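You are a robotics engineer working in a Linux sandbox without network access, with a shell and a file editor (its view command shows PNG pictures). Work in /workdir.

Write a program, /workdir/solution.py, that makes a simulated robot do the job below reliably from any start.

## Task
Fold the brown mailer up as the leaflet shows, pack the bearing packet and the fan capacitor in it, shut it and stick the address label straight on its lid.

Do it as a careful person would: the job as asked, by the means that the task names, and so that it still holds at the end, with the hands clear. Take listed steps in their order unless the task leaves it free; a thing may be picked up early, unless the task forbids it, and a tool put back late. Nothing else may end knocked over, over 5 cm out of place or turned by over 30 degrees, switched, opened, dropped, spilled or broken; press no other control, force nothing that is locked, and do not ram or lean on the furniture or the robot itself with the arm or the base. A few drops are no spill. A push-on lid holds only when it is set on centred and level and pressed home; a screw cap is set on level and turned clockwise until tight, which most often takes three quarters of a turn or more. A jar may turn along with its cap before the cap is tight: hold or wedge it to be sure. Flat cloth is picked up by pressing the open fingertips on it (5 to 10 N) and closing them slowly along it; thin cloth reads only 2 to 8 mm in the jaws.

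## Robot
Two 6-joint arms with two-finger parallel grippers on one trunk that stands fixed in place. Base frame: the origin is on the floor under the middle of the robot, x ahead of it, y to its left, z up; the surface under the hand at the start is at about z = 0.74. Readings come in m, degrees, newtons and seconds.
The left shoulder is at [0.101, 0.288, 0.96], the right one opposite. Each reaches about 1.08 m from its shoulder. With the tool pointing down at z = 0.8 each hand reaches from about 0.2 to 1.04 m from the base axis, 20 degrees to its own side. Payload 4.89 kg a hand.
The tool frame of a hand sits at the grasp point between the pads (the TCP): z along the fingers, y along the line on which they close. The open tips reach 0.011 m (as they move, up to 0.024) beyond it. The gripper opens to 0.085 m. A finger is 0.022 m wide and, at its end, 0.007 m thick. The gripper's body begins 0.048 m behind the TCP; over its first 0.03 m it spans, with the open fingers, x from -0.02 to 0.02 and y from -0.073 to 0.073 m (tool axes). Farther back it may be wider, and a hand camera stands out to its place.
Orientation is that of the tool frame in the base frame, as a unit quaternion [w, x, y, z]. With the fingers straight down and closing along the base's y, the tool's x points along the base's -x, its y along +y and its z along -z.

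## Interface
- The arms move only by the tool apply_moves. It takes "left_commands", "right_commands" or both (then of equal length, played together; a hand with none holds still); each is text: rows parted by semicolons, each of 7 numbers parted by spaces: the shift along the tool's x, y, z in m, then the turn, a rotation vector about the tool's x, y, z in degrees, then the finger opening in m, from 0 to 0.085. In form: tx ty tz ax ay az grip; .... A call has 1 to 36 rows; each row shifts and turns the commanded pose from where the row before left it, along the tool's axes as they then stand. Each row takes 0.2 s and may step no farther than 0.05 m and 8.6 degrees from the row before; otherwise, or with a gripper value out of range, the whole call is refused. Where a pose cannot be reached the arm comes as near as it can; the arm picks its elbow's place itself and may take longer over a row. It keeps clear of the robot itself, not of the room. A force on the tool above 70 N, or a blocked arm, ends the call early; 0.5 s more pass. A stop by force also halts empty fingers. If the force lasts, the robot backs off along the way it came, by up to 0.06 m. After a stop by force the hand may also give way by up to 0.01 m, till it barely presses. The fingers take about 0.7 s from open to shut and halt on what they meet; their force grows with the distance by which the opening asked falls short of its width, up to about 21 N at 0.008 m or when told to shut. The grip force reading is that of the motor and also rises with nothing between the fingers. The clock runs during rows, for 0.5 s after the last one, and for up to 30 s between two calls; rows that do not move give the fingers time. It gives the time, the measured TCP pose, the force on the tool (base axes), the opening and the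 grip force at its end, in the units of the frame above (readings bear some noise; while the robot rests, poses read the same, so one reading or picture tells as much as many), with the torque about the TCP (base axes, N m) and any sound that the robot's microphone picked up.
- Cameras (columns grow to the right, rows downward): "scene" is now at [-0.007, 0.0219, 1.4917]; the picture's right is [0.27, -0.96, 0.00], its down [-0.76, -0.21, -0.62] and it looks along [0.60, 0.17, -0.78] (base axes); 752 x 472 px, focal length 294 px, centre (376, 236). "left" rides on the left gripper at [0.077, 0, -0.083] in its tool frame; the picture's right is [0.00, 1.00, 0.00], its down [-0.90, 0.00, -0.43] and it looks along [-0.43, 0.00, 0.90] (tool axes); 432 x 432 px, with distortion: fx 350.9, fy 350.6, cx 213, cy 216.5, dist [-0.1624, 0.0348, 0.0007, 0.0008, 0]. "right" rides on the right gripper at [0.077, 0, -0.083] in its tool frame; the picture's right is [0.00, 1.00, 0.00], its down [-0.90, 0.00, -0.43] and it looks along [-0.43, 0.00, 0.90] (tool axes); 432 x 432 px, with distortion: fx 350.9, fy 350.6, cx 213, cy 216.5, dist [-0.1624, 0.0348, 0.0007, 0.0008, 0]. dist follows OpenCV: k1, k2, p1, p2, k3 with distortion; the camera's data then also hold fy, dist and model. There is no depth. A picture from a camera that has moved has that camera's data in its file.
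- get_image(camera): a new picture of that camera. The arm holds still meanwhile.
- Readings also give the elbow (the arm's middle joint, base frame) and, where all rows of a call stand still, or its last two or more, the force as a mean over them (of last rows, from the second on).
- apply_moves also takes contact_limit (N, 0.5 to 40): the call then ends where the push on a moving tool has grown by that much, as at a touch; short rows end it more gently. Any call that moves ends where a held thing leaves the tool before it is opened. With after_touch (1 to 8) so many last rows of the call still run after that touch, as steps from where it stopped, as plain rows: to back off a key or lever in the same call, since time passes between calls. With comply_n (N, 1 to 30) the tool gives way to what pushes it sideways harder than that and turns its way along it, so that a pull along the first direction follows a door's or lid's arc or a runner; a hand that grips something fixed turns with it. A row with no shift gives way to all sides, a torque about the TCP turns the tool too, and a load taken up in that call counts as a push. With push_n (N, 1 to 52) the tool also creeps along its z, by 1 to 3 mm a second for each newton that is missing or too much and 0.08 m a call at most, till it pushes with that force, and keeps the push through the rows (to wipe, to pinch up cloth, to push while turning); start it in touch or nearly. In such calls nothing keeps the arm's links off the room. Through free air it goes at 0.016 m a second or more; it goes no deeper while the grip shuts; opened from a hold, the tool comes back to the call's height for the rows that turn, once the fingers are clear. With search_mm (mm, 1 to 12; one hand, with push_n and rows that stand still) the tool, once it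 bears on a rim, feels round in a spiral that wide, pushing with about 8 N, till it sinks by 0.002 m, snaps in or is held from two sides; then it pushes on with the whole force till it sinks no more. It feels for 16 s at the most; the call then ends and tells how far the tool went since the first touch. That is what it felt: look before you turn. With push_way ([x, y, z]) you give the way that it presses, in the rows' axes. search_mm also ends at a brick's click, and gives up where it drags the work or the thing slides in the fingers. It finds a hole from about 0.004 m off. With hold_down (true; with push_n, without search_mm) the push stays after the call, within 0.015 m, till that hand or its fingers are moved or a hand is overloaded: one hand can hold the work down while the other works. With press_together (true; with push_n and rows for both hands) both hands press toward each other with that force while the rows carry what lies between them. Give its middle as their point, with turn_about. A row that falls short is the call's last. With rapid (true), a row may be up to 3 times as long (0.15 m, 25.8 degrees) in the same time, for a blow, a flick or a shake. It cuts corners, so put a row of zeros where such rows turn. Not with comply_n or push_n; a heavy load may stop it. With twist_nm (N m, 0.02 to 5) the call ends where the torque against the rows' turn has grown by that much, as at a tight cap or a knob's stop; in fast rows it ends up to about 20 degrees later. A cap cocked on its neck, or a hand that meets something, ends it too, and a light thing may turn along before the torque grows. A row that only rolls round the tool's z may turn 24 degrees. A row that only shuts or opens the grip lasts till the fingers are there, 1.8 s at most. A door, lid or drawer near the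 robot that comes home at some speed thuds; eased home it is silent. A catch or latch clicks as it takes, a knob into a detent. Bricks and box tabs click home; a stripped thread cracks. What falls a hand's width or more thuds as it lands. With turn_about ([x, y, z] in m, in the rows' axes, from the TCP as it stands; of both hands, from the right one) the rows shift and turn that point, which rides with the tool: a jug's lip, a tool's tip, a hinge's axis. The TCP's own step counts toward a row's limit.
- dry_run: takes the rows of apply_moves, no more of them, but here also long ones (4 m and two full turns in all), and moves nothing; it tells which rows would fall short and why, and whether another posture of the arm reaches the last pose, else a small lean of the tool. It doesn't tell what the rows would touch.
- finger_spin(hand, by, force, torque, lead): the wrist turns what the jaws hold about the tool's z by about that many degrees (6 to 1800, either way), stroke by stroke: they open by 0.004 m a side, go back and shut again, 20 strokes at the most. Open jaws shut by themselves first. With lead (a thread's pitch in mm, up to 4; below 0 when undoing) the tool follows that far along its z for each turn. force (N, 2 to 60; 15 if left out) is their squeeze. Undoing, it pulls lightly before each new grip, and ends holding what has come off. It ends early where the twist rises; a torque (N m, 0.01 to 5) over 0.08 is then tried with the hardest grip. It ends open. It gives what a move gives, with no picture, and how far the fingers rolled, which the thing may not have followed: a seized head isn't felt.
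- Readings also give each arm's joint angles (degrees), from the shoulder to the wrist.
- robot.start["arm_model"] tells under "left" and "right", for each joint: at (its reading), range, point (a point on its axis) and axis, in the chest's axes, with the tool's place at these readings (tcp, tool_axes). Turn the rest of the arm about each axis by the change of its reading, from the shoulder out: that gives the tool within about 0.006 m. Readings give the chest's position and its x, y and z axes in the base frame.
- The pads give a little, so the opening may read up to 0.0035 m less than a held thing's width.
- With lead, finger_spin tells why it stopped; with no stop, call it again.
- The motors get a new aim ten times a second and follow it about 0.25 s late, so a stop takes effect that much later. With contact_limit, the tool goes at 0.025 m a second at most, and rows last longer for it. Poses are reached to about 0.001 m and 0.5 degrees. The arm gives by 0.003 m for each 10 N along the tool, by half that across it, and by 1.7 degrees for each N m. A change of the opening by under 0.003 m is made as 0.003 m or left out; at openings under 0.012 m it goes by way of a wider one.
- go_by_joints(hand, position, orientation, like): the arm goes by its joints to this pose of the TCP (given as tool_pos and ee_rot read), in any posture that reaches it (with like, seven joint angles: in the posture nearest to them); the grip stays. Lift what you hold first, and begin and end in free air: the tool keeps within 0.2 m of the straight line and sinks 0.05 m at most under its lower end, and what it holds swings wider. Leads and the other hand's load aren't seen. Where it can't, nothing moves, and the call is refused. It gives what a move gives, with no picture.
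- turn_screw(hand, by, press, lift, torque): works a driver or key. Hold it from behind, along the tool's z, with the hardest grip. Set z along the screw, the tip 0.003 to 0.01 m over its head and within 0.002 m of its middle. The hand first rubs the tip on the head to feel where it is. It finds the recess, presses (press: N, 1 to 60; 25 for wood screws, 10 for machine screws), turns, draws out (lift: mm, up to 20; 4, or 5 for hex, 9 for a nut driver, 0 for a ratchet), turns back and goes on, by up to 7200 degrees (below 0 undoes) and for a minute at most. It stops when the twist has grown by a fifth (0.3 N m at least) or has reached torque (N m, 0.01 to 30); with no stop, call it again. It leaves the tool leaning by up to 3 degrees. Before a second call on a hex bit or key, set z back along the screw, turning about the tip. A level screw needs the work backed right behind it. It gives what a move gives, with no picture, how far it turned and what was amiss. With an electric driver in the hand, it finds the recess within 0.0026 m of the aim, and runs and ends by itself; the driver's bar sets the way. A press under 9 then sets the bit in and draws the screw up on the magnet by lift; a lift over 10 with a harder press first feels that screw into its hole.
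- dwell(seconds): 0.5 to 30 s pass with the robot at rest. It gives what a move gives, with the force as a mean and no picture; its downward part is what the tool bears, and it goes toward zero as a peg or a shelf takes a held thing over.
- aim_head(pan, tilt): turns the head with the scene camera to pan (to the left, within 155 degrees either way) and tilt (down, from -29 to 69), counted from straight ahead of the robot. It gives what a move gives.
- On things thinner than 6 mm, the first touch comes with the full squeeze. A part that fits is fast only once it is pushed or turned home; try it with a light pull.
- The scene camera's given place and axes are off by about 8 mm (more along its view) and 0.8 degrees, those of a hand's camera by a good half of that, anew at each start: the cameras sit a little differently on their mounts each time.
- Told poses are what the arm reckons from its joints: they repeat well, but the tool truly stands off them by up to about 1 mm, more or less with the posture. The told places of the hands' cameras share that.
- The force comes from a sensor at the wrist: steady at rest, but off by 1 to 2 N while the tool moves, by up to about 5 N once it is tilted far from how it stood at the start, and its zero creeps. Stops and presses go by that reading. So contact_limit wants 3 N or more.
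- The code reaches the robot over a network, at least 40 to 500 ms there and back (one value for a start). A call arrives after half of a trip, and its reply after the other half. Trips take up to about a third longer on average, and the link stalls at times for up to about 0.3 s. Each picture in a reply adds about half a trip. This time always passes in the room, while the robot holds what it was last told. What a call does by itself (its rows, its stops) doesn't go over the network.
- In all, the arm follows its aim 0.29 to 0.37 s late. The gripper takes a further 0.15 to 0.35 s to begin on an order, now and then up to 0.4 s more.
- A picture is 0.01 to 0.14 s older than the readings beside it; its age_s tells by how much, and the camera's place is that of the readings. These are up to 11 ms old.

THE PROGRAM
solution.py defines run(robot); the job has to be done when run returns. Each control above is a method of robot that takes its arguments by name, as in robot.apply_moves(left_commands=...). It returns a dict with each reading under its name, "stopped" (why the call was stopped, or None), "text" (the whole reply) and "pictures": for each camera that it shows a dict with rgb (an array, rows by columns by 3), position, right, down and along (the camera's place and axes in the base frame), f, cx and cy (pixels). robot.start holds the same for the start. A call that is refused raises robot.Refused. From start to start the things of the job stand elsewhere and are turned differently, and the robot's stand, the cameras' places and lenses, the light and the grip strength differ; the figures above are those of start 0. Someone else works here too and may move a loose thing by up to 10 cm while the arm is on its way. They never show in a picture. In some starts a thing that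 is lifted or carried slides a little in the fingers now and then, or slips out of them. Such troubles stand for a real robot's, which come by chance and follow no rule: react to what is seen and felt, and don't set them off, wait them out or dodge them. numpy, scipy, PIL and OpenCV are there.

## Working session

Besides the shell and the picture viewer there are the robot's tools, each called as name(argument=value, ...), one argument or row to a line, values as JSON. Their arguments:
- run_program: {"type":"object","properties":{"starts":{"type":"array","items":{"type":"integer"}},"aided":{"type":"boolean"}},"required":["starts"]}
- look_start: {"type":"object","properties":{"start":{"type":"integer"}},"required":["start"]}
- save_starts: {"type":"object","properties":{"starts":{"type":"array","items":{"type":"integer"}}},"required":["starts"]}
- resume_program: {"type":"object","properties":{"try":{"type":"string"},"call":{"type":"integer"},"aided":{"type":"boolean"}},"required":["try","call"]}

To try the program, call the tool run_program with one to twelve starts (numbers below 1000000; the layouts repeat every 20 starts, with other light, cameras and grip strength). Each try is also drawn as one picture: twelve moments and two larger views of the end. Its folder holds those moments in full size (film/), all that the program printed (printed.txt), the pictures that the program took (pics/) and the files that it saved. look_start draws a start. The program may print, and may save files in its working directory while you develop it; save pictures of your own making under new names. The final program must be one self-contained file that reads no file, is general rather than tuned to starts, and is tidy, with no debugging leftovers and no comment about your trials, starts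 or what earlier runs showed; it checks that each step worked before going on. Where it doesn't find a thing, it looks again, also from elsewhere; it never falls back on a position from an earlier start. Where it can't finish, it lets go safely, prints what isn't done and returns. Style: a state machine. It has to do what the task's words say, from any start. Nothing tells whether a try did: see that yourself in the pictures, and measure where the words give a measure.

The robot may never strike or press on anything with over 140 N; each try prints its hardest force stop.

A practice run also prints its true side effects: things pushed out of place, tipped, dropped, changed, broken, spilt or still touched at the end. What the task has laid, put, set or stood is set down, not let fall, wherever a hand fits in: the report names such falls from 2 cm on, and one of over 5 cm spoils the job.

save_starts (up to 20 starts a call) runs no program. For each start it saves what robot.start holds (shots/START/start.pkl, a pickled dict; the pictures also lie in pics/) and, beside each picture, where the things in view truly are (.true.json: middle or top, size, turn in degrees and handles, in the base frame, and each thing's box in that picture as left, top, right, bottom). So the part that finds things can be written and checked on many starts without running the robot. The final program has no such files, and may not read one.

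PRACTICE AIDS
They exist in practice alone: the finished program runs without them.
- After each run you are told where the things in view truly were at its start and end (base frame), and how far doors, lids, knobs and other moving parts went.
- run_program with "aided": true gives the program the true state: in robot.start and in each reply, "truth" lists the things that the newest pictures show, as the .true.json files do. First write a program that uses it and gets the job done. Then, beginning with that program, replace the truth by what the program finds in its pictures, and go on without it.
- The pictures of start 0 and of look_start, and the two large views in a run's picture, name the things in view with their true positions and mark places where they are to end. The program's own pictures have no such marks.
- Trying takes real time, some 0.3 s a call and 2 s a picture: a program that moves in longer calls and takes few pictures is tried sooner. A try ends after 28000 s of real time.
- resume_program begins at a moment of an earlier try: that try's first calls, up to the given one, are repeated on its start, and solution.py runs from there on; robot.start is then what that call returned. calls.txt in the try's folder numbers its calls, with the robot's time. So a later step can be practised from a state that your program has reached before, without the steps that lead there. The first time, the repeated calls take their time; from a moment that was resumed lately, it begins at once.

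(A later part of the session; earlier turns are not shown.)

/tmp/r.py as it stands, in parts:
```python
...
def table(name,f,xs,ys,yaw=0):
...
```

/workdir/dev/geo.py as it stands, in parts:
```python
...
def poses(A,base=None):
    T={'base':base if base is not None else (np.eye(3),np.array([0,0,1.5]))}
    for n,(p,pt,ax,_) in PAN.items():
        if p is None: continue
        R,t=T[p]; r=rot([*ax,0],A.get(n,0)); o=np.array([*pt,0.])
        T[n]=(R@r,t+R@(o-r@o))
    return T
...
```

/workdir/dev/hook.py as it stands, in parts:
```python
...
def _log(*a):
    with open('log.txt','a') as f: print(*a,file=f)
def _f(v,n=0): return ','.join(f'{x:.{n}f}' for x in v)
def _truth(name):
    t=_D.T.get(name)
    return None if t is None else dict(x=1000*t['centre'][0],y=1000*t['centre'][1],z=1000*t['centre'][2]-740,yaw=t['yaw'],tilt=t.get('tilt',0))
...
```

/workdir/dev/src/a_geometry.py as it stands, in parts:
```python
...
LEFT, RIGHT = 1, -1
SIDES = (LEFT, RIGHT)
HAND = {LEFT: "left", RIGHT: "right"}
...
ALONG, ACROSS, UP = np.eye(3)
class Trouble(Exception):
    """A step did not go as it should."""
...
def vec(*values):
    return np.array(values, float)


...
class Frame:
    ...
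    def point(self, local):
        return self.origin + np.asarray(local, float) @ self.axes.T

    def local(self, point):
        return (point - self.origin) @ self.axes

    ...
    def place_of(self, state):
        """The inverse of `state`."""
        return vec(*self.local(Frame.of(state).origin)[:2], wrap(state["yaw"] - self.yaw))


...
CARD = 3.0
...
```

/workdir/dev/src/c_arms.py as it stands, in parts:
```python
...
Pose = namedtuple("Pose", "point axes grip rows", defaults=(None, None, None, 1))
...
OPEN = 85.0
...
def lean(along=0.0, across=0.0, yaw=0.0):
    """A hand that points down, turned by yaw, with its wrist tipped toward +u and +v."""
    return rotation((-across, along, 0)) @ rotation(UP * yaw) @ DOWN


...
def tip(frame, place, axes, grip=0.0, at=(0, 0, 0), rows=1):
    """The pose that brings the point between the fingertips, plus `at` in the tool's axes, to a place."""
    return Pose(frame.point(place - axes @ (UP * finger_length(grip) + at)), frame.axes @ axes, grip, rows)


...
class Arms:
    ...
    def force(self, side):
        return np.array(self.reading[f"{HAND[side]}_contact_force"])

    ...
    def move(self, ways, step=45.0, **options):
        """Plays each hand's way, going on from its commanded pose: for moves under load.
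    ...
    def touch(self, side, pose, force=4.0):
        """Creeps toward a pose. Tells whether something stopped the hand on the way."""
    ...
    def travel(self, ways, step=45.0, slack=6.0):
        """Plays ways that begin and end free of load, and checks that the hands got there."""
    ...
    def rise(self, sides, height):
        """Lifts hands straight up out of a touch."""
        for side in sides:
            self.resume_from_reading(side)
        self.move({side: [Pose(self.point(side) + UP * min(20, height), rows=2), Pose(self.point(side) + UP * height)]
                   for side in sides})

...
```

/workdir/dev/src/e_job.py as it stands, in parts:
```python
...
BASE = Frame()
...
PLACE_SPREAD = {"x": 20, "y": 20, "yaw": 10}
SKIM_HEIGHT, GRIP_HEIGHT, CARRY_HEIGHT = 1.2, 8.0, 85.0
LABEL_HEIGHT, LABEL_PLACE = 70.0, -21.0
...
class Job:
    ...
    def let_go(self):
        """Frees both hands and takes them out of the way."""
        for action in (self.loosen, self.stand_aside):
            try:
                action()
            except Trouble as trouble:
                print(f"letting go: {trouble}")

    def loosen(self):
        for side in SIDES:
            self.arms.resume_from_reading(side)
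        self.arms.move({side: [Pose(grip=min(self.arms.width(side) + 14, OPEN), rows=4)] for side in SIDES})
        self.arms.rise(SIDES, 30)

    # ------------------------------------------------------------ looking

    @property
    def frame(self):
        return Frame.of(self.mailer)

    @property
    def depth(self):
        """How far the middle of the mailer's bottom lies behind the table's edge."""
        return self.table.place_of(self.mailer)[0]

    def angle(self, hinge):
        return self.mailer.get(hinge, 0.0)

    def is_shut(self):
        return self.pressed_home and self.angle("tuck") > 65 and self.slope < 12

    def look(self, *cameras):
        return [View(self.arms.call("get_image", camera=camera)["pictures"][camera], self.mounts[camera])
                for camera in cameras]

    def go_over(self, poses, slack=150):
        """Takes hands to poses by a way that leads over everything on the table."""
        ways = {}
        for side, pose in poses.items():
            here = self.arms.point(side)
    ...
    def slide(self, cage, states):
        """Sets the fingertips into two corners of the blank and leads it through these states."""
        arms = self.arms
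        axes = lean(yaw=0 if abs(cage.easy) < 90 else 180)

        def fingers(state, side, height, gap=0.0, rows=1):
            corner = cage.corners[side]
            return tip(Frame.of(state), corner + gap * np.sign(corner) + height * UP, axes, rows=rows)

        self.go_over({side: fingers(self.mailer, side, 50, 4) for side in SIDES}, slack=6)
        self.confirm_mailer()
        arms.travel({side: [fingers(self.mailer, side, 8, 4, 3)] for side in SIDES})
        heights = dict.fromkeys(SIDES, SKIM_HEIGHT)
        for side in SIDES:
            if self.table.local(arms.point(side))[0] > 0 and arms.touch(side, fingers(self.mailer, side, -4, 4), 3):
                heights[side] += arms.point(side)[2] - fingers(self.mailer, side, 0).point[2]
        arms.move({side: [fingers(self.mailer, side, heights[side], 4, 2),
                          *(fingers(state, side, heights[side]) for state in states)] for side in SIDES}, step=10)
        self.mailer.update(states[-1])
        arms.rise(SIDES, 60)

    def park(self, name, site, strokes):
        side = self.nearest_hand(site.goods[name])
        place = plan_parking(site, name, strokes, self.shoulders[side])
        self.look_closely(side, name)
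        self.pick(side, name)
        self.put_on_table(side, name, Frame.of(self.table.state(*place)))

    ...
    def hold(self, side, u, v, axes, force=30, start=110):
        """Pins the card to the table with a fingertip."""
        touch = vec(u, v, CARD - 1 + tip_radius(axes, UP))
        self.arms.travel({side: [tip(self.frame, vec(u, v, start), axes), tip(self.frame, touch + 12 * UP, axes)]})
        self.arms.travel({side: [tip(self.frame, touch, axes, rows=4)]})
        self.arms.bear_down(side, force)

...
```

```bash
cd /workdir; python3 - <<'E'
import re
p='dev/src/e_job.py';s=open(p).read()
a=s.index("        heights = dict.fromkeys(SIDES, SKIM_HEIGHT)");b=s.index("    def park(self")
s=s[:a]+'''        for side in SIDES:
            over_table = self.table.local(arms.point(side))[0] > 0
            if not (over_table and arms.touch(side, fingers(self.mailer, side, -4, 4), 3)):
                arms.move({side: [fingers(self.mailer, side, 0, 4, 3)]})
        for state in (self.mailer, *states):
            heights = {side: arms.point(side)[2] - fingers(state, side, 0).point[2] for side in SIDES}
            if max(heights.values()) > CARD - 1:
                print("A fingertip has ridden up on the blank; taking a new hold.")
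                break
            self.drag({side: fingers(state, side, max(heights[side], -1) - 1) for side in SIDES})
            self.mailer.update(state)
        arms.rise(SIDES, 60)

    def drag(self, poses):
        """Draws both fingertips over the table. One that catches at a joint in the top is lifted over it."""
        arms = self.arms
        for lift in (0.8, 0.8, 1.2, 1.6):
            try:
                return arms.move({side: [Pose(vec(*arms.aim[side].point[:2], pose.point[2])), pose]
                                  for side, pose in poses.items()}, step=3, contact_limit=12)
            except Trouble as stop:
                hops = {}
                for side, pose in poses.items():
                    here = arms.point(side) + lift * UP if HAND[side] in str(stop) else vec(*arms.point(side)[:2], pose.point[2])
                    ahead = (pose.point - here) * (1, 1, 0)
                    hops[side] = [Pose(here, rows=2), Pose(here + ahead * min(1, 4 / np.linalg.norm(ahead)), rows=2)]
                arms.move(hops)
        raise Trouble("a fingertip is caught")

'''+s[b:]
s=s.replace("SKIM_HEIGHT, GRIP_HEIGHT, CARRY_HEIGHT = 1.2, 8.0, 85.0","GRIP_HEIGHT, CARRY_HEIGHT = 8.0, 85.0")
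open(p,'w').write(s)
E
cat > dev/x.py <<'E'
CALL=79
def experiment(j):
    j.state='bring_to_edge'
    for i in range(8):
        try: j.state=getattr(j,j.state)()
        except Trouble as t:
            j.let_go(); j.state='inspect'
        if j.state not in('inspect','bring_to_edge'): break
    _log('END',j.state)
E
dev/mk runs/054_start6/state_0079_bring_to_edge.pk dev/x.py; ls runs/057_start6/*.pk runs/057_start1/*.pk
```

```text
runs/057_start1/state_0000_survey.pk
runs/057_start1/state_0017_bring_to_edge.pk
runs/057_start1/state_0030_bring_to_edge.pk
runs/057_start1/state_0043_bring_to_edge.pk
runs/057_start1/state_0056_bring_to_edge.pk
runs/057_start1/state_0070_bring_to_edge.pk
runs/057_start1/state_0077_inspect.pk
runs/057_start1/state_0087_bring_to_edge.pk
runs/057_start1/state_0101_bring_to_edge.pk
runs/057_start1/state_0108_inspect.pk
runs/057_start1/state_0117_inspect.pk
runs/057_start1/state_0127_bring_to_edge.pk
runs/057_start1/state_0141_bring_to_edge.pk
runs/057_start1/state_0148_inspect.pk
runs/057_start1/state_0157_inspect.pk
runs/057_start1/state_0167_bring_to_edge.pk
runs/057_start1/state_0181_bring_to_edge.pk
runs/057_start1/state_0188_inspect.pk
runs/057_start1/state_0197_inspect.pk
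runs/057_start1/state_0206_inspect.pk
runs/057_start6/state_0000_survey.pk
runs/057_start6/state_0017_bring_to_edge.pk
runs/057_start6/state_0035_bring_to_edge.pk
runs/057_start6/state_0049_bring_to_edge.pk
runs/057_start6/state_0063_bring_to_edge.pk
runs/057_start6/state_0076_bring_to_edge.pk
runs/057_start6/state_0090_bring_to_edge.pk
runs/057_start6/state_0103_bring_to_edge.pk
runs/057_start6/state_0116_bring_to_edge.pk
runs/057_start6/state_0129_bring_to_edge.pk
runs/057_start6/state_0143_bring_to_edge.pk
runs/057_start6/state_0157_bring_to_edge.pk
runs/057_start6/state_0170_bring_to_edge.pk
```

resume_program(
  try="054_start6",
  call=79,
  aided=true,
)

```text
start 6: the program ran to its end; ended at 226 s after 59 calls; force stops 0; side effects: none; picture: runs/064_start6/film.png
truly, at the start (base frame, m): brown mailer middle [0.563, 0.084, 0.741], turned -29.0 degrees; bearing packet middle [0.451, 0.319, 0.749], turned -131.0 degrees; brown mailer inside top [0.565, 0.088, 0.743], turned -29.0 degrees; fan capacitor middle [0.552, 0.485, 0.749], turned 167.0 degrees; address label middle [0.51, -0.286, 0.81], turned -82.0 degrees; label feeder middle [0.565, -0.278, 0.792], turned -82.0 degrees; brown mailer right front ear middle [0.626, -0.055, 0.741], turned to -0.0 degrees (shut 90.0, open 0.0); brown mailer right wall top middle [0.707, 0.004, 0.741], turned to 0.0 degrees (shut 90.0, open 0.0); brown mailer right inner wall middle [0.737, -0.013, 0.741], turned to 0.0 degrees (shut 90.0, open 0.0); brown mailer right outer wall middle [0.677, 0.021, 0.741], turned to 0.0 degrees (shut 90.0, open 0.0); brown mailer front wall middle [0.518, 0.003, 0.741], turned to 0.0 degrees (shut 90.0, open 0.0); brown mailer right back ear middle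 [0.715, 0.105, 0.741], turned to 0.0 degrees (shut 90.0, open 0.0); brown mailer left lid wing middle [0.557, 0.3, 0.741], turned to 0.0 degrees (shut 90.0, open 0.0); brown mailer tuck flap middle [0.695, 0.322, 0.741], turned to -0.0 degrees (shut 90.0, open 0.0); brown mailer left front ear middle [0.412, 0.063, 0.741], turned to -0.0 degrees (shut 90.0, open 0.0); brown mailer lid middle [0.653, 0.245, 0.741], turned to -0.0 degrees (shut 90.0, open 0.0)
truly, at the end (base frame, m): brown mailer middle [0.375, 0.123, 0.742], turned -90.0 degrees; bearing packet middle [0.444, 0.566, 0.749], turned -90.0 degrees; brown mailer inside top [0.379, 0.123, 0.743], turned -90.0 degrees; fan capacitor middle [0.552, 0.485, 0.749], turned 167.0 degrees; address label middle [0.51, -0.286, 0.81], turned -82.0 degrees; brown mailer right wall top middle [0.374, -0.042, 0.742], turned to 0.1 degrees (shut 90.0, open 0.0); brown mailer left wall top middle [0.376, 0.288, 0.742], turned to 0.9 degrees (shut 90.0, open 0.0); brown mailer right inner wall middle [0.374, -0.076, 0.742], turned to 0.0 degrees (shut 90.0, open 0.0); brown mailer left inner wall middle [0.377, 0.322, 0.742], turned to -0.0 degrees (shut 90.0, open 0.0); brown mailer right outer wall middle [0.375, -0.007, 0.742], turned to 0.0 degrees (shut 90.0, open 0.0); brown mailer left outer wall middle [0.376, 0.253, 0.741], turned to -0.0 degrees (shut 90.0, open 0.0); brown mailer right back ear middle [0.466, 0.0, 0.742], turned to 0.0 degrees (shut 90.0, open 0.0); brown mailer left back ear middle [0.468, 0.245, 0.742], turned to 0.0 degrees (shut 90.0, open 0.0); brown mailer right front ear middle [0.283, 0.002, 0.742], turned to 0.2 degrees (shut 90.0, open 0.0); brown mailer left front ear middle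 [0.285, 0.246, 0.742], turned to 0.9 degrees (shut 90.0, open 0.0); brown mailer right lid wing middle [0.56, 0.012, 0.742], turned to 0.3 degrees (shut 90.0, open 0.0)
truly, parts that move: brown mailer right front ear turns from 90 (shut) to 0 (open) degrees: -0 at the start, -0 to 0.2 on the way, 0.2 at the end; brown mailer right wall top turns from 90 (shut) to 0 (open) degrees: 0 at the start, 0 to 0.1 on the way, 0.1 at the end; brown mailer right inner wall turns from 90 (shut) to 0 (open) degrees: 0 at the start, 0 to 0 on the way, 0 at the end; brown mailer right outer wall turns from 90 (shut) to 0 (open) degrees: 0 at the start, 0 to 0.6 on the way, 0 at the end; brown mailer front wall turns from 90 (shut) to 0 (open) degrees: 0 at the start, 0 to 0.1 on the way, -0 at the end; brown mailer right back ear turns from 90 (shut) to 0 (open) degrees: 0 at the start, -0.2 to 0.4 on the way, 0 at the end; brown mailer left lid wing turns from 90 (shut) to 0 (open) degrees: 0 at the start, 0 to 0.3 on the way, 0.3 at the end; brown mailer tuck flap turns from 90 (shut) to 0 (open) degrees: -0 at the start, -0 to -0 on the way, -0 at the end
```

```bash
cd /workdir; cat runs/064_start6/printed.txt; grep -v " pic " runs/064_start6/log.txt | cut -c1-190 | head -60
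```

```text
STATE bring_to_edge call 79
#80 [134] stand_aside:875 l:101.0,389.4,290.9 F=-0,0,0 w=85.0 r:-182.3,-611.6,289.7 F=1,1,1 w=84.7 | mailer@490,118,2,-74,0 packet@444,566,9,-90,0 capacitor@552,485,9,167,0 feeder@565,-278,5
   SEEN agree=0.97 depth=136.4 y=118 yaw=15.8 err -0.2,0.3,-0.2 
#84 [139] slide:1065 l:-78.9,163.4,50.5 F=-1,0,0 r:79.8,-163.1,50.7 F=-0,1,1
   SEEN agree=0.66 depth=136.4 y=119 yaw=15.6 err -0.2,1.1,-0.4 
#88 [142] slide:1067 l:-77.2,162.7,7.2 F=0,0,1 r:78.1,-163.7,8.0 F=0,1,1
#89 [145] slide:1070 l:-77.8,162.8,-0.6 F=0,-0,1 STOP stopped in row 12 (left hand): the force on the tool changed by as muc
#90 [148] slide:1070 r:78.2,-162.4,-0.0 F=-0,1,2 STOP stopped in row 12 (right hand): the force on the tool changed by as mu
#91 [149] drag:1086 l:-75.9,161.2,-0.6 F=1,-1,2 r:76.9,-161.6,-0.0 F=1,1,1 STOP stopped in row 3 (left hand): the force on the tool changed by as much
#92 [151] drag:1094 l:-75.1,160.1,-0.4 F=1,1,0 r:76.3,-161.1,-0.1 F=2,-2,6
#93 [152] drag:1086 l:-75.2,160.0,-0.5 F=-1,2,7 r:75.6,-160.7,-0.3 F=3,-2,5
#94 [153] drag:1086 l:-75.3,159.6,-0.5 F=0,7,7 r:75.6,-160.6,-0.3 F=2,0,5
#95 [155] drag:1086 l:-70.6,162.7,-0.7 F=3,3,4 r:71.3,-160.1,-0.5 F=-0,1,0 STOP stopped in row 5 (left hand): the force on the tool changed by as much | mailer@489,120,2,-76,0
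#96 [156] drag:1094 l:-68.7,163.2,-0.7 F=-1,0,4 r:68.9,-160.3,-0.0 F=2,1,3
#97 [158] drag:1086 l:-65.7,166.8,2.4 F=-3,1,3 r:65.7,-160.4,-0.1 F=2,1,1 STOP stopped in row 5 (left hand): the force on the tool changed by as much | mailer@489,121,2,-78,0
#98 [159] drag:1094 l:-66.1,165.1,-0.9 F=-7,-0,9 r:62.1,-161.0,-0.1 F=2,-0,3
#99 [161] drag:1086 l:-65.8,165.4,-0.9 F=1,1,1 r:61.1,-161.6,-0.4 F=-0,0,1 STOP stopped in row 4 (left hand): the force on the tool changed by as much | mailer@487,120,2,-78,0
#100 [162] drag:1094 l:-63.0,167.6,0.1 F=-0,1,0 r:58.8,-159.9,-0.2 F=2,-1,3 | mailer@487,122,2,-79,0
#101 [164] drag:1086 l:-62.6,167.9,-0.5 F=0,4,3 r:58.4,-159.8,-0.2 F=0,0,0 STOP stopped in row 3 (left hand): the force on the tool changed by as much
#102 [165] drag:1094 l:-59.1,169.0,0.4 F=0,1,1 r:58.4,-160.0,-0.2 F=3,0,3
TROUBLE bring_to_edge a fingertip is caught
#103 [167] loosen:840 l:-59.6,170.1,-0.3 F=-0,4,-1 w=14.8 r:58.7,-160.3,0.4 F=2,0,6 w=15.2 | mailer@488,124,2,-79,0
#104 [169] loosen:841 l:-59.7,169.5,30.1 F=1,0,-1 w=14.1 r:57.7,-160.3,28.1 F=1,1,0 w=14.1 | mailer@488,122,2,-80,0
#105 [173] stand_aside:875 l:100.3,389.6,289.4 F=0,0,-0 w=85.0 r:-181.2,-612.0,291.1 F=-0,1,0 w=85.0
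STATE inspect call 105
#106 [177] view_mailer:885 l:14.3,170.0,314.2 F=-0,1,-0 w=85.0 r:13.3,-167.6,312.4 F=0,1,1 w=85.0
   SEEN agree=0.91 depth=134.6 y=121 yaw=10.4 err 0.0,-0.6,0.4 
STATE bring_to_edge call 109
#110 [182] stand_aside:875 l:65.1,393.1,290.1 F=-0,0,-0 w=85.0 r:-124.7,-629.9,289.8 F=-1,1,0 w=85.0
   SEEN agree=0.98 depth=135.0 y=122 yaw=10.4 err 0.4,0.0,0.4 
#114 [187] slide:1065 l:77.6,162.0,50.8 F=-0,1,0 r:77.3,-162.4,49.2 F=1,1,1
   SEEN agree=0.75 depth=135.3 y=123 yaw=10.1 err 0.7,0.9,0.1 
#118 [189] slide:1067 l:78.2,162.8,7.8 F=0,0,0 r:77.6,-162.7,8.1 F=1,2,1
#119 [192] slide:1070 l:78.2,163.2,-0.7 F=1,-0,0 STOP stopped in row 11 (left hand): the force on the tool changed by as muc
#120 [195] slide:1070 r:77.8,-162.8,-0.2 F=0,1,1 STOP stopped in row 13 (right hand): the force on the tool changed by as mu
#121 [196] drag:1086 l:74.5,159.5,-0.7 F=3,3,3 r:75.0,-159.4,-0.2 F=1,0,2
#122 [198] drag:1086 l:74.1,158.9,-0.9 F=3,1,3 r:74.9,-159.3,-0.3 F=1,-0,3
#123 [199] drag:1086 l:67.4,159.1,-0.8 F=3,1,3 r:62.5,-158.6,-0.2 F=4,1,4 | mailer@479,122,1,-81,0
#124 [201] drag:1086 l:67.9,159.2,-0.6 F=3,0,4 r:62.7,-158.7,-0.3 F=4,1,3 | mailer@470,122,2,-82,0
#125 [203] drag:1086 l:67.7,159.2,-0.8 F=2,1,5 r:61.8,-158.7,-0.2 F=2,1,2 | mailer@459,122,2,-83,0
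#126 [205] drag:1086 l:67.9,159.2,-0.6 F=3,1,3 r:63.0,-159.4,-0.3 F=3,1,3 | mailer@450,122,2,-83,0
#127 [207] drag:1086 l:67.2,159.0,-0.7 F=4,1,4 r:62.1,-158.7,-0.2 F=3,1,4 | mailer@439,122,2,-84,0
#128 [209] drag:1086 l:67.3,158.6,-0.6 F=4,1,3 r:62.0,-159.2,-0.2 F=4,1,4 | mailer@428,122,2,-85,0
#129 [211] drag:1086 l:66.9,158.8,-0.7 F=3,1,3 r:61.4,-159.7,-0.3 F=3,1,4 | mailer@418,122,2,-86,0
#130 [213] drag:1086 l:67.3,158.5,-1.0 F=4,1,4 r:61.5,-159.8,-0.2 F=3,1,4 | mailer@408,123,2,-87,0
#131 [215] drag:1086 l:67.0,158.1,-0.8 F=3,2,4 r:61.0,-159.9,-0.2 F=3,1,4 | mailer@397,123,2,-88,0
#132 [217] drag:1086 l:66.9,158.2,-1.0 F=3,2,3 r:61.2,-160.5,-0.1 F=3,1,4 | mailer@387,123,2,-89,0
#133 [219] drag:1086 l:67.4,158.0,-0.7 F=4,2,4 r:61.0,-159.9,-0.1 F=3,1,4 | mailer@377,123,1,-90,0
#134 [221] slide:1079 l:74.7,159.2,58.4 F=-0,1,0 r:72.5,-159.0,59.3 F=-0,-0,-0 | mailer@375,123,2,-90,0
STATE inspect call 134
#135 [225] view_mailer:885 l:16.6,169.6,313.8 F=-1,0,0 w=85.0 r:15.3,-167.9,313.2 F=-1,1,-0 w=85.0
   SEEN agree=0.84 depth=21.9 y=123 yaw=-0.4 err 0.4,0.3,-0.4 
END fold_back_wall
```

```bash
cd /workdir; cat > dev/x.py <<'E'
CALL=79
def experiment(j):
    arms=j.arms;side=LEFT
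    def P(x,y,h,ax=lean(),rows=1): return tip(BASE,vec(x,y,h),ax,rows=rows)
    j.go_over({side: P(420,400,40)})
    for a,d in (((385,400),(1,0)),((420,400),(1,0)),((420,400),(0,1)),((420,400),(0,-1)),((440,400),(-1,0)),((640,420),(1,0))):
        out=[]
        arms.travel({side:[P(*a,20),P(*a,6,rows=2)]})
        arms.touch(side,P(*a,-4),3);h=arms.point(side)[2]-P(0,0,0).point[2]
        arms.move({side:[P(*a,h-1,rows=2)]})
        for s in (0,1,2,3,4,6,8,10,12,14,16,18,20,22):
            arms.move({side:[P(*(vec(*a)+s*vec(*d)),h-1,rows=2)]})
            p=arms.point(side)-P(*a,0).point;F=arms.force(side)
            out.append(f"[{p[:2]@d:.1f} z{p[2]:.1f} {-F[:2]@d:.0f}/{F[2]:.0f}]")
            if np.linalg.norm(F)>35: break
        arms.rise([side],20);_log('TRY',a,d,f'{h:.1f}',*out)
E
dev/mk runs/054_start6/state_0079_bring_to_edge.pk dev/x.py
```

```text
(no output)
```

resume_program(
  try="054_start6",
  call=79,
)

```text
start 6: the program crashed; ended at 146 s after 11 calls; force stops 1, the hardest at 70 N; side effects: none; picture: runs/065_start6/film.png
truly, at the start (base frame, m): brown mailer middle [0.563, 0.084, 0.741], turned -29.0 degrees; bearing packet middle [0.451, 0.319, 0.749], turned -131.0 degrees; brown mailer inside top [0.565, 0.088, 0.743], turned -29.0 degrees; fan capacitor middle [0.552, 0.485, 0.749], turned 167.0 degrees; address label middle [0.51, -0.286, 0.81], turned -82.0 degrees; label feeder middle [0.565, -0.278, 0.792], turned -82.0 degrees; brown mailer right front ear middle [0.626, -0.055, 0.741], turned to -0.0 degrees (shut 90.0, open 0.0); brown mailer right wall top middle [0.707, 0.004, 0.741], turned to 0.0 degrees (shut 90.0, open 0.0); brown mailer right inner wall middle [0.737, -0.013,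 0.741], turned to 0.0 degrees (shut 90.0, open 0.0); brown mailer right outer wall middle [0.677, 0.021, 0.741], turned to 0.0 degrees (shut 90.0, open 0.0); brown mailer front wall middle [0.518, 0.003, 0.741], turned to 0.0 degrees (shut 90.0, open 0.0); brown mailer right back ear middle [0.715, 0.105, 0.741], turned to 0.0 degrees (shut 90.0, open 0.0); brown mailer left lid wing middle [0.557, 0.3, 0.741], turned to 0.0 degrees (shut 90.0, open 0.0); brown mailer tuck flap middle [0.695, 0.322, 0.741], turned to -0.0 degrees (shut 90.0, open 0.0); brown mailer left front ear middle [0.412, 0.063, 0.741], turned to -0.0 degrees (shut 90.0, open 0.0); brown mailer lid middle [0.653, 0.245, 0.741], turned to -0.0 degrees (shut 90.0, open 0.0)
truly, at the end (base frame, m): brown mailer middle [0.49, 0.118, 0.742], turned -74.0 degrees; bearing packet middle [0.444, 0.566, 0.749], turned -90.0 degrees; brown mailer inside top [0.493, 0.119, 0.743], turned -74.0 degrees; fan capacitor middle [0.552, 0.485, 0.749], turned 167.0 degrees; address label middle [0.51, -0.286, 0.81], turned -82.0 degrees; brown mailer left inner wall middle [0.435, 0.31, 0.742], turned to -0.0 degrees (shut 90.0, open 0.0); brown mailer left wall top middle [0.445, 0.277, 0.742], turned to 0.0 degrees (shut 90.0, open 0.0); brown mailer left outer wall middle [0.454, 0.243, 0.742], turned to -0.0 degrees (shut 90.0, open 0.0); brown mailer left front ear middle [0.368, 0.211, 0.742], turned to -0.0 degrees (shut 90.0, open 0.0); brown mailer left back ear middle [0.544, 0.261, 0.742], turned to -0.0 degrees (shut 90.0, open 0.0); brown mailer left lid wing middle [0.638, 0.275, 0.742], turned to 0.3 degrees (shut 90.0, open 0.0); brown mailer front wall middle [0.4, 0.093, 0.742], turned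 to -0.0 degrees (shut 90.0, open 0.0); brown mailer back wall middle [0.579, 0.144, 0.742], turned to 0.0 degrees (shut 90.0, open 0.0); brown mailer right back ear middle [0.611, 0.026, 0.742], turned to 0.4 degrees (shut 90.0, open 0.0); brown mailer right wall top middle [0.534, -0.04, 0.742], turned to 0.0 degrees (shut 90.0, open 0.0); brown mailer right inner wall middle [0.544, -0.073, 0.742], turned to 0.0 degrees (shut 90.0, open 0.0)
truly, parts that move: brown mailer right front ear turns from 90 (shut) to 0 (open) degrees: -0 at the start, -0 to -0 on the way, -0 at the end; brown mailer right wall top turns from 90 (shut) to 0 (open) degrees: 0 at the start, 0 to 0 on the way, 0 at the end; brown mailer right inner wall turns from 90 (shut) to 0 (open) degrees: 0 at the start, 0 to 0 on the way, 0 at the end; brown mailer right outer wall turns from 90 (shut) to 0 (open) degrees: 0 at the start, 0 to 0 on the way, -0 at the end; brown mailer front wall turns from 90 (shut) to 0 (open) degrees: 0 at the start, 0 to 0 on the way, -0 at the end; brown mailer right back ear turns from 90 (shut) to 0 (open) degrees: 0 at the start, 0 to 0.4 on the way, 0.4 at the end; brown mailer left lid wing turns from 90 (shut) to 0 (open) degrees: 0 at the start, 0 to 0.3 on the way, 0.3 at the end; brown mailer tuck flap turns from 90 (shut) to 0 (open) degrees: -0 at the start, -0 to -0 on the way, -0 at the end
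Traceback (most recent call last):
  File "solution.py", line 1749, in run
    return experiment(j)
  File "solution.py", line 1763, in experiment
    arms.move({side:[P(*(vec(*a)+s*vec(*d)),h-1,rows=2)]})
    ~~~~~~~~~^^^^^^^^^^^^^^^^^^^^^^^^^^^^^^^^^^^^^^^^^^^^^
  File "solution.py", line 567, in move
    raise Trouble(stopped)
<run_path>.Trouble: stopped in row 2 (left hand): the force on the tool passed its limit at 70 N (the readings are from after the stop); the commanded pose is now the measured one
```

```bash
cd /workdir; grep TRY runs/065_start6/log.txt
```

```text
(no output)
```

```bash
cd /workdir; cut -c1-120 runs/065_start6/log.txt | tail -9; grep "left_tool_pos\|left_contact_force\|left_joint\|left_torque\|left_ee_rot" runs/065_start6/texts.txt | tail -35 | paste - - - - - | sed 's/left_//g' | cut -c1-250
```

```text
#82 [136] experiment:1760 l:-23.3,300.5,-0.5 F=1,1,1 STOP stopped in row 9 (left hand): the force on the tool changed by
#83 [137] experiment:1761 l:-23.4,300.4,-0.5 F=-0,1,3
#84 [138] experiment:1763 l:-23.4,300.4,-0.5 F=-1,1,3
#85 [140] experiment:1763 l:-22.4,299.1,-0.6 F=-1,0,4
#86 [141] experiment:1763 l:-22.5,299.1,-0.6 F=-3,1,4
#87 [142] experiment:1763 l:-20.7,298.7,-0.5 F=-2,0,4
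#88 [143] experiment:1763 l:-20.5,298.7,-0.5 F=-3,1,6
#89 [144] experiment:1763 l:-18.5,298.6,-0.6 F=-1,1,5
#90 [146] experiment:1763 l:-15.6,297.3,-0.7 F=0,0,1 STOP stopped in row 2 (left hand): the force on the tool passed its
tool_pos: [0.3853, 0.4004, 0.7637]	ee_rot: [0.0, 0.003, 1.0, 0.001]	contact_force: [-0.7, 0.4, 3.3]	torque: [-0.08, 0.01, 0.04]	joint angles: [-20.8, 10.2, 0.0, 151.7, 162.0, 90.0, -21.0]
tool_pos: [0.3866, 0.3994, 0.7636]	ee_rot: [0.0, 0.003, 1.0, 0.001]	contact_force: [-1.0, 0.0, 4.0]	torque: [-0.08, -0.07, 0.02]	joint angles: [-20.5, 10.4, 0.0, 151.5, 161.9, 90.0, -20.9]
tool_pos: [0.3866, 0.3994, 0.7636]	ee_rot: [-0.001, 0.003, 1.0, 0.0]	contact_force: [-3.5, 0.3, 4.1]	torque: [-0.05, 0.05, 0.01]	joint angles: [-20.5, 10.4, 0.0, 151.4, 161.7, 90.1, -20.8]
tool_pos: [0.3884, 0.3995, 0.7637]	ee_rot: [-0.001, 0.003, 1.0, 0.0]	contact_force: [-2.5, -0.2, 4.3]	torque: [-0.07, -0.07, 0.02]	joint angles: [-20.4, 10.6, 0.0, 151.1, 161.7, 90.1, -20.7]
tool_pos: [0.3886, 0.3996, 0.7637]	ee_rot: [-0.001, 0.003, 1.0, 0.0]	contact_force: [-3.4, -0.1, 6.0]	torque: [0.01, 0.03, 0.02]	joint angles: [-20.4, 10.6, 0.0, 151.1, 161.6, 90.1, -20.7]
tool_pos: [0.3905, 0.4, 0.7636]	ee_rot: [0.0, 0.003, 1.0, 0.001]	contact_force: [-1.7, 0.5, 4.9]	torque: [-0.09, -0.02, 0.01]	joint angles: [-20.4, 10.7, 0.0, 150.9, 161.6, 90.1, -20.7]
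tool_pos: [0.3936, 0.3996, 0.7635]	ee_rot: [0.0, 0.003, 1.0, 0.0]	contact_force: [0.0, 0.5, 0.8]	torque: [-0.02, -0.04, 0.01]	joint angles: [-20.1, 11.0, 0.0, 150.4, 161.4, 90.0, -20.4]
```

```bash
cd /workdir; grep -ho "passed its limit at [0-9]* N" runs/*/texts.txt | sort | uniq -c; ls runs/065_start6; grep -h "changed by as much" runs/064_start6/texts.txt | grep -v "^#" | head -3; tail -3 runs/065_start6/calls.txt | cut -c1-300
```

```text
     31 passed its limit at 70 N
      1 passed its limit at 75 N
      1 passed its limit at 78 N
      1 passed its limit at 95 N
calls.txt
film
film.png
log.txt
pics
printed.txt
solution.py
texts.txt
stopped in row 12 (left hand): the force on the tool changed by as much as was asked; the commanded pose now lies on the row's line, as far along as the tool got
stopped in row 12 (right hand): the force on the tool changed by as much as was asked; the commanded pose now lies on the row's line, as far along as the tool got
stopped in row 3 (left hand): the force on the tool changed by as much as was asked; the commanded pose now lies on the row's line, as far along as the tool got
88 143.2 s apply_moves
89 144.4 s apply_moves
90 146.0 s apply_moves
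```

```bash
cd /workdir; cat > dev/x.py <<'E'
CALL=79
def experiment(j):
    arms=j.arms;side=LEFT
    def P(x,y,h,ax=lean(),rows=1,g=0): return tip(BASE,vec(x,y,h),ax,g,rows=rows)
    j.go_over({side: P(420,400,40)})
    for ang,press in (((0,0,0),1),((0,0,0),.4),((2,0,0),1),((-2,0,0),1),((0,2,0),1),((0,-2,0),1),((2,2,0),1),((5,5,0),1),((-5,-5,0),1),((0,0,90),1)):
        out=[];ax=lean(*ang)
        arms.travel({side:[P(385,380,20,ax),P(385,380,8,ax,2)]})
        arms.touch(side,P(385,380,-4,ax),3)
        for a in ((435,380),(435,430),(385,430),(385,380)):
            n=0
            for k in range(7):
                h=arms.point(side)[2]-P(0,0,0,ax).point[2]
                if k==0: h0=h
                try:
                    arms.move({side:[Pose(vec(*arms.aim[side].point[:2],P(*a,h0-press,ax).point[2])),P(*a,h0-press,ax)]},step=4,contact_limit=12);break
                except Trouble as t: n+=1
            F=arms.force(side)
            out.append(f"[{n} z{h0:.1f} {np.linalg.norm(F[:2]):.0f}/{F[2]:.0f}]")
        arms.rise([side],20);_log('TRY',ang,press,*out)
E
dev/mk runs/054_start6/state_0079_bring_to_edge.pk dev/x.py
```

```text
(no output)
```

resume_program(
  try="054_start6",
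  call=79,
)

```text
start 6: the program ran to its end; ended at 512 s after 224 calls; force stops 27, the hardest at 70 N; side effects: none; picture: runs/066_start6/film.png
truly, at the start (base frame, m): brown mailer middle [0.563, 0.084, 0.741], turned -29.0 degrees; bearing packet middle [0.451, 0.319, 0.749], turned -131.0 degrees; brown mailer inside top [0.565, 0.088, 0.743], turned -29.0 degrees; fan capacitor middle [0.552, 0.485, 0.749], turned 167.0 degrees; address label middle [0.51, -0.286, 0.81], turned -82.0 degrees; label feeder middle [0.565, -0.278, 0.792], turned -82.0 degrees; brown mailer right front ear middle [0.626, -0.055, 0.741], turned to -0.0 degrees (shut 90.0, open 0.0); brown mailer right wall top middle [0.707, 0.004, 0.741], turned to 0.0 degrees (shut 90.0, open 0.0); brown mailer right inner wall middle [0.737, -0.013, 0.741], turned to 0.0 degrees (shut 90.0, open 0.0); brown mailer right outer wall middle [0.677, 0.021, 0.741], turned to 0.0 degrees (shut 90.0, open 0.0); brown mailer front wall middle [0.518, 0.003, 0.741], turned to 0.0 degrees (shut 90.0, open 0.0); brown mailer right back ear middle [0.715, 0.105, 0.741], turned to 0.0 degrees (shut 90.0, open 0.0); brown mailer left lid wing middle [0.557, 0.3, 0.741], turned to 0.0 degrees (shut 90.0, open 0.0); brown mailer tuck flap middle [0.695, 0.322, 0.741], turned to -0.0 degrees (shut 90.0, open 0.0); brown mailer left front ear middle [0.412, 0.063, 0.741], turned to -0.0 degrees (shut 90.0, open 0.0); brown mailer lid middle [0.653, 0.245, 0.741], turned to -0.0 degrees (shut 90.0, open 0.0)
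truly, at the end (base frame, m): brown mailer middle [0.49, 0.118, 0.742], turned -74.0 degrees; bearing packet middle [0.444, 0.566, 0.749], turned -90.0 degrees; brown mailer inside top [0.493, 0.119, 0.743], turned -74.0 degrees; fan capacitor middle [0.552, 0.485, 0.749], turned 167.0 degrees; address label middle [0.51, -0.286, 0.81], turned -82.0 degrees; brown mailer left inner wall middle [0.435, 0.31, 0.742], turned to -0.0 degrees (shut 90.0, open 0.0); brown mailer left wall top middle [0.445, 0.277, 0.742], turned to 0.0 degrees (shut 90.0, open 0.0); brown mailer left outer wall middle [0.454, 0.243, 0.742], turned to -0.0 degrees (shut 90.0, open 0.0); brown mailer left front ear middle [0.368, 0.211, 0.742], turned to -0.0 degrees (shut 90.0, open 0.0); brown mailer left back ear middle [0.544, 0.261, 0.742], turned to -0.0 degrees (shut 90.0, open 0.0); brown mailer left lid wing middle [0.638, 0.275, 0.742], turned to 0.3 degrees (shut 90.0, open 0.0); brown mailer front wall middle [0.4, 0.093, 0.742], turned to -0.0 degrees (shut 90.0, open 0.0); brown mailer back wall middle [0.579, 0.144, 0.742], turned to 0.0 degrees (shut 90.0, open 0.0); brown mailer right back ear middle [0.611, 0.026, 0.742], turned to 0.4 degrees (shut 90.0, open 0.0); brown mailer right wall top middle [0.534, -0.04, 0.742], turned to 0.0 degrees (shut 90.0, open 0.0); brown mailer right inner wall middle [0.544, -0.073, 0.742], turned to 0.0 degrees (shut 90.0, open 0.0)
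truly, parts that move: brown mailer right front ear turns from 90 (shut) to 0 (open) degrees: -0 at the start, -0 to -0 on the way, -0 at the end; brown mailer right wall top turns from 90 (shut) to 0 (open) degrees: 0 at the start, 0 to 0 on the way, 0 at the end; brown mailer right inner wall turns from 90 (shut) to 0 (open) degrees: 0 at the start, 0 to 0 on the way, 0 at the end; brown mailer right outer wall turns from 90 (shut) to 0 (open) degrees: 0 at the start, 0 to 0 on the way, -0 at the end; brown mailer front wall turns from 90 (shut) to 0 (open) degrees: 0 at the start, 0 to 0 on the way, -0 at the end; brown mailer right back ear turns from 90 (shut) to 0 (open) degrees: 0 at the start, 0 to 0.4 on the way, 0.4 at the end; brown mailer left lid wing turns from 90 (shut) to 0 (open) degrees: 0 at the start, 0 to 0.3 on the way, 0.3 at the end; brown mailer tuck flap turns from 90 (shut) to 0 (open) degrees: -0 at the start, -0 to -0 on the way, -0 at the end
```

```bash
cd /workdir; grep TRY runs/066_start6/log.txt; grep "drag\|experiment" runs/066_start6/log.txt | grep STOP | cut -c1-70 | head -40
```

```text
TRY (0, 0, 0) 1 [7 z-0.5 3/2] [6 z0.3 1/5] [2 z-0.9 3/4] [0 z-0.9 4/4]
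TRY (0, 0, 0) 0.4 [7 z-0.7 0/0] [6 z-0.5 3/5] [0 z-0.8 5/5] [0 z-0.8 4/3]
TRY (2, 0, 0) 1 [7 z-0.3 1/2] [7 z-0.4 1/1] [1 z-0.2 5/6] [2 z-0.2 4/4]
TRY (-2, 0, 0) 1 [7 z-0.2 6/7] [7 z-0.2 2/2] [0 z-0.2 3/3] [0 z-0.0 4/4]
TRY (0, 2, 0) 1 [7 z-0.5 2/3] [7 z-0.5 3/3] [7 z-0.6 2/4] [1 z-0.5 4/3]
TRY (0, -2, 0) 1 [7 z-0.5 1/3] [7 z-0.7 5/6] [2 z-0.8 3/4] [3 z-0.6 4/4]
TRY (2, 2, 0) 1 [7 z-0.1 1/2] [7 z0.5 4/5] [2 z-0.1 4/3] [0 z-0.4 4/4]
TRY (5, 5, 0) 1 [7 z0.4 3/5] [7 z0.4 3/6] [7 z0.3 1/2] [0 z0.5 6/6]
TRY (-5, -5, 0) 1 [7 z0.5 4/3] [7 z0.4 4/3] [7 z0.5 2/4] [2 z0.6 4/3]
TRY (0, 0, 90) 1 [7 z-0.6 0/1] [7 z-0.4 2/1] [0 z-0.5 3/4] [0 z-0.6 5/4]
#82 [136] experiment:1760 l:-30.0,281.4,-0.5 F=0,1,1 STOP stopped in r
#83 [138] experiment:1767 l:-18.8,278.4,-0.5 F=1,-0,2 STOP stopped in 
#84 [140] experiment:1767 l:-16.5,277.2,-0.2 F=-0,1,0 STOP stopped in 
#85 [142] experiment:1767 l:-10.8,275.3,-0.5 F=0,0,1 STOP stopped in r
#86 [143] experiment:1767 l:-5.6,273.8,-0.5 F=0,1,2 STOP stopped in ro
#87 [145] experiment:1767 l:0.9,272.0,-0.7 F=-0,0,2 STOP stopped in ro
#88 [147] experiment:1767 l:14.6,268.2,0.3 F=0,1,-0 STOP stopped in ro
#89 [148] experiment:1767 l:18.4,267.9,0.3 F=2,0,2 STOP stopped in row
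#90 [151] experiment:1767 l:23.4,287.4,-0.7 F=-0,3,4 STOP stopped in r
#91 [152] experiment:1767 l:24.9,291.9,-0.7 F=-1,2,4 STOP stopped in r
#92 [154] experiment:1767 l:25.9,294.6,-0.6 F=0,2,4 STOP stopped in ro
#93 [156] experiment:1767 l:27.9,301.5,-0.6 F=-1,3,4 STOP stopped in r
#94 [157] experiment:1767 l:29.3,305.1,-0.8 F=1,4,3 STOP stopped in ro
#95 [159] experiment:1767 l:30.1,308.1,-0.7 F=0,4,5 STOP stopped in ro
#97 [162] experiment:1767 l:29.4,314.9,-0.9 F=-2,0,6 STOP stopped in r
#98 [163] experiment:1767 l:29.6,315.3,-0.8 F=-0,1,0 STOP stopped in r
#103 [176] experiment:1760 l:-28.7,280.6,-0.7 F=0,0,0 STOP stopped in 
#104 [177] experiment:1767 l:-24.8,280.0,-0.4 F=1,1,1 STOP stopped in 
#105 [178] experiment:1767 l:-22.0,279.0,-0.6 F=1,1,2 STOP stopped in 
#106 [180] experiment:1767 l:-16.9,277.2,-0.6 F=0,1,-1 STOP stopped in
#107 [181] experiment:1767 l:-14.2,276.5,-0.5 F=0,-0,0 STOP stopped in
#108 [183] experiment:1767 l:-11.0,276.2,-0.6 F=-0,1,3 STOP stopped in
#109 [184] experiment:1767 l:-6.3,274.5,-0.7 F=-57,1,153 STOP stopped 
#110 [186] experiment:1767 l:4.1,271.5,-0.5 F=0,0,0 STOP stopped in ro
#111 [188] experiment:1767 l:8.6,280.6,-0.8 F=-8,-0,32 STOP stopped in
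#112 [189] experiment:1767 l:10.9,283.5,-0.7 F=-0,0,0 STOP stopped in 
#113 [191] experiment:1767 l:13.3,287.1,-0.5 F=1,1,1 STOP stopped in r
#114 [193] experiment:1767 l:22.6,300.8,-0.8 F=0,1,0 STOP stopped in r
#115 [194] experiment:1767 l:23.4,302.0,-0.6 F=1,1,0 STOP stopped in r
#116 [196] experiment:1767 l:30.1,311.7,-0.7 F=2,4,4 STOP stopped in r
#122 [211] experiment:1760 l:-28.5,280.9,-0.3 F=0,1,1 STOP stopped in 
#123 [212] experiment:1767 l:-25.8,280.2,-0.2 F=-0,0,3 STOP stopped in
#124 [214] experiment:1767 l:-22.3,278.7,-0.1 F=-0,0,1 STOP stopped in
#125 [215] experiment:1767 l:-23.4,279.2,-0.3 F=2,-1,2 STOP stopped in
#126 [216] experiment:1767 l:-19.8,278.5,-0.2 F=2,-1,3 STOP stopped in
#127 [218] experiment:1767 l:-18.7,277.9,-0.5 F=3,-1,3 STOP stopped in
#128 [219] experiment:1767 l:-17.8,277.8,-0.4 F=1,-0,7 STOP stopped in
#129 [221] experiment:1767 l:-17.4,277.7,-0.4 F=1,-0,2 STOP stopped in
#130 [222] experiment:1767 l:-14.0,280.1,-0.3 F=2,2,3 STOP stopped in 
#131 [224] experiment:1767 l:-11.1,282.7,-0.3 F=3,3,4 STOP stopped in 
```

```bash
cd /workdir; cat > dev/x.py <<'E'
CALL=17
def experiment(j):
    arms=j.arms;side=RIGHT
    def sync():
        j.look('scene');t=_truth('brown mailer');j.mailer.update(x=t['x'],y=t['y'],yaw=t['yaw']+90)
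    def P(u,v,h,rows=1): return tip(j.frame,vec(u,v,h),lean(0,-5),OPEN,at=(0,-42.5,0),rows=rows)
    j.go_over({side: P(-85,-156,40)})
    arms.travel({side:[P(-85,-156,8,3)]});arms.touch(side,P(-85,-156,-4),3);h0=arms.point(side)[2]-P(0,0,0).point[2];_log('TRY touch',h0);arms.rise([side],20)
    for name,a,d,h in (('ear',(-85,-155),(0,1),1),('ear',(-85,-155),(0,1),1.7),('flap',(-76,-190),(1,0),1),('flap',(-76,-190),(1,0),1.7),('ear',(-85,-155),(-1,.5),1),('ear',(-85,-155),(-1,.5),1.7),('corner',(-77,-155),(1,1),1),('corner',(-77,-155),(1,1),1.7),('ear',(-85,-155),(0,1),2.3)):
        sync();out=[];h+=h0
        arms.travel({side:[P(*a,20),P(*a,6,2),P(*a,h,4)]})
        for s in (4,8,14,20):
            arms.move({side:[P(*(vec(*a)+s*vec(*d)),h,2)]});t=_truth('brown mailer')
            z=arms.point(side)[2]-P(0,0,0).point[2]-h0
            out.append(f"[z{z:.1f} F{_f(arms.force(side)@j.frame.axes)} d{_f(j.frame.place_of({**t,'yaw':t['yaw']+90}))}]")
        arms.rise([side],20);_log('TRY',name,d,f'{h-h0:.1f}',*out)
E
dev/mk runs/057_start9/state_0017_bring_to_edge.pk dev/x.py
```

```text
(no output)
```

resume_program(
  try="057_start9",
  call=17,
  aided=true,
)

```text
start 9: the program ran to its end; ended at 112 s after 67 calls; force stops 0; side effects: none; picture: runs/067_start9/film.png
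truly, at the start (base frame, m): brown mailer middle [0.722, -0.057, 0.741], turned -56.0 degrees; bearing packet middle [0.668, 0.227, 0.749], turned 20.0 degrees; brown mailer inside top [0.725, -0.055, 0.743], turned -56.0 degrees; fan capacitor middle [0.869, 0.235, 0.749], turned -149.0 degrees; address label middle [0.711, -0.475, 0.81], turned -80.0 degrees; brown mailer right front ear middle [0.715, -0.21, 0.741], turned to -0.0 degrees (shut 90.0, open 0.0); label feeder middle [0.766, -0.466, 0.792], turned -80.0 degrees; brown mailer left inner wall middle [0.61, 0.108, 0.741], turned to 0.0 degrees (shut 90.0, open 0.0); brown mailer left wall top middle [0.63, 0.08, 0.741], turned to 0.0 degrees (shut 90.0, open 0.0); brown mailer right inner wall middle [0.833, -0.222, 0.741], turned to 0.0 degrees (shut 90.0, open 0.0); brown mailer right wall top middle [0.814, -0.193, 0.741], turned to 0.0 degrees (shut 90.0, open 0.0); brown mailer left outer wall middle [0.649, 0.051, 0.741], turned to 0.0 degrees (shut 90.0, open 0.0); brown mailer right outer wall middle [0.795, -0.164, 0.741], turned to 0.0 degrees (shut 90.0, open 0.0); brown mailer front wall middle [0.645, -0.109, 0.741], turned to 0.0 degrees (shut 90.0, open 0.0); brown mailer left front ear middle [0.577, -0.007, 0.741], turned to -0.0 degrees (shut 90.0, open 0.0); brown mailer left back ear middle [0.729, 0.096, 0.741], turned to 0.0 degrees (shut 90.0, open 0.0)
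truly, at the end (base frame, m): brown mailer middle [0.733, -0.03, 0.742], turned -52.0 degrees; bearing packet middle [0.668, 0.227, 0.749], turned 20.0 degrees; brown mailer inside top [0.737, -0.028, 0.743], turned -52.0 degrees; fan capacitor middle [0.869, 0.235, 0.749], turned -149.0 degrees; brown mailer right front ear middle [0.738, -0.183, 0.742], turned to -0.0 degrees (shut 90.0, open 0.0); brown mailer front wall middle [0.661, -0.088, 0.742], turned to 0.0 degrees (shut 90.0, open 0.0); brown mailer right outer wall middle [0.814, -0.132, 0.742], turned to 0.0 degrees (shut 90.0, open 0.0); brown mailer right wall top middle [0.836, -0.16, 0.742], turned to 0.0 degrees (shut 90.0, open 0.0); brown mailer right inner wall middle [0.857, -0.187, 0.742], turned to 0.0 degrees (shut 90.0, open 0.0); brown mailer right back ear middle [0.881, -0.07, 0.742], turned to 0.0 degrees (shut 90.0, open 0.0); brown mailer back wall middle [0.807, 0.027, 0.742], turned to -0.0 degrees (shut 90.0, open 0.0); brown mailer left front ear middle [0.586, 0.009, 0.742], turned to 0.0 degrees (shut 90.0, open 0.0); brown mailer left outer wall middle [0.653, 0.071, 0.742], turned to 0.0 degrees (shut 90.0, open 0.0); brown mailer right lid wing middle [0.947, -0.002, 0.742], turned to 0.0 degrees (shut 90.0, open 0.0); brown mailer left wall top middle [0.631, 0.099, 0.742], turned to -0.0 degrees (shut 90.0, open 0.0); brown mailer left back ear middle [0.729, 0.122, 0.742], turned to 0.0 degrees (shut 90.0, open 0.0)
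truly, parts that move: brown mailer right front ear turns from 90 (shut) to 0 (open) degrees: -0 at the start, -0.1 to -0 on the way, -0 at the end; brown mailer left inner wall turns from 90 (shut) to 0 (open) degrees: 0 at the start, 0 to 0 on the way, 0 at the end; brown mailer left wall top turns from 90 (shut) to 0 (open) degrees: 0 at the start, 0 to 0 on the way, -0 at the end; brown mailer right inner wall turns from 90 (shut) to 0 (open) degrees: 0 at the start, 0 to 0 on the way, 0 at the end; brown mailer right wall top turns from 90 (shut) to 0 (open) degrees: 0 at the start, 0 to 0 on the way, 0 at the end; brown mailer left outer wall turns from 90 (shut) to 0 (open) degrees: 0 at the start, 0 to 0 on the way, 0 at the end; brown mailer right outer wall turns from 90 (shut) to 0 (open) degrees: 0 at the start, 0 to 0 on the way, 0 at the end; brown mailer front wall turns from 90 (shut) to 0 (open) degrees: 0 at the start, -0.1 to 0 on the way, 0 at the end
```

```bash
cd /workdir; grep TRY runs/067_start9/log.txt
```

```text
TRY touch 0.7235910447135439
TRY ear (0, 1) 1.0 [z0.9 F-0,-1,-0 d0,0,0] [z2.1 F-1,-2,3 d1,1,0] [z2.1 F1,-3,4 d1,1,0] [z2.1 F-1,-3,4 d1,1,0]
TRY ear (0, 1) 1.7 [z1.7 F-1,-1,0 d0,0,0] [z2.4 F-0,-2,3 d0,0,0] [z2.3 F0,-3,3 d1,1,0] [z2.2 F0,-3,3 d1,1,0]
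TRY flap (1, 0) 1.0 [z0.7 F-1,-1,1 d0,0,0] [z0.9 F-1,-0,0 d0,0,0] [z0.8 F-0,0,0 d2,-0,1] [z0.6 F-1,0,-0 d5,0,2]
TRY flap (1, 0) 1.7 [z2.3 F-0,-0,-0 d0,0,0] [z2.3 F-0,-0,-0 d0,0,0] [z2.0 F-0,-1,-0 d3,-1,1] [z2.0 F-1,-1,-0 d5,-1,2]
TRY ear (-1, 0.5) 1.0 [z0.7 F0,-0,0 d0,0,0] [z1.9 F2,-1,3 d0,0,0] [z2.3 F3,-1,4 d-1,1,0] [z2.3 F2,-1,3 d-1,1,0]
TRY ear (-1, 0.5) 1.7 [z1.6 F1,0,-0 d0,0,0] [z1.4 F1,-1,0 d0,0,0] [z2.4 F1,-0,2 d-1,1,-1] [z2.2 F1,-1,3 d-1,-0,-1]
TRY corner (1, 1) 1.0 [z1.3 F-1,-1,1 d1,1,0] [z1.8 F-2,-1,2 d3,4,0] [z2.4 F-4,-2,4 d8,8,0] [z2.5 F-2,-2,4 d9,9,1]
TRY corner (1, 1) 1.7 [z1.4 F-0,-2,1 d1,-1,0] [z2.2 F-3,-2,2 d4,2,0] [z2.4 F-2,-1,3 d7,4,0] [z2.1 F-1,-3,5 d7,4,0]
TRY ear (0, 1) 2.3 [z2.7 F0,-1,-0 d0,0,0] [z3.0 F0,-0,0 d-0,1,0] [z2.6 F0,-2,2 d-0,1,0] [z2.7 F0,-2,2 d-0,1,0]
```

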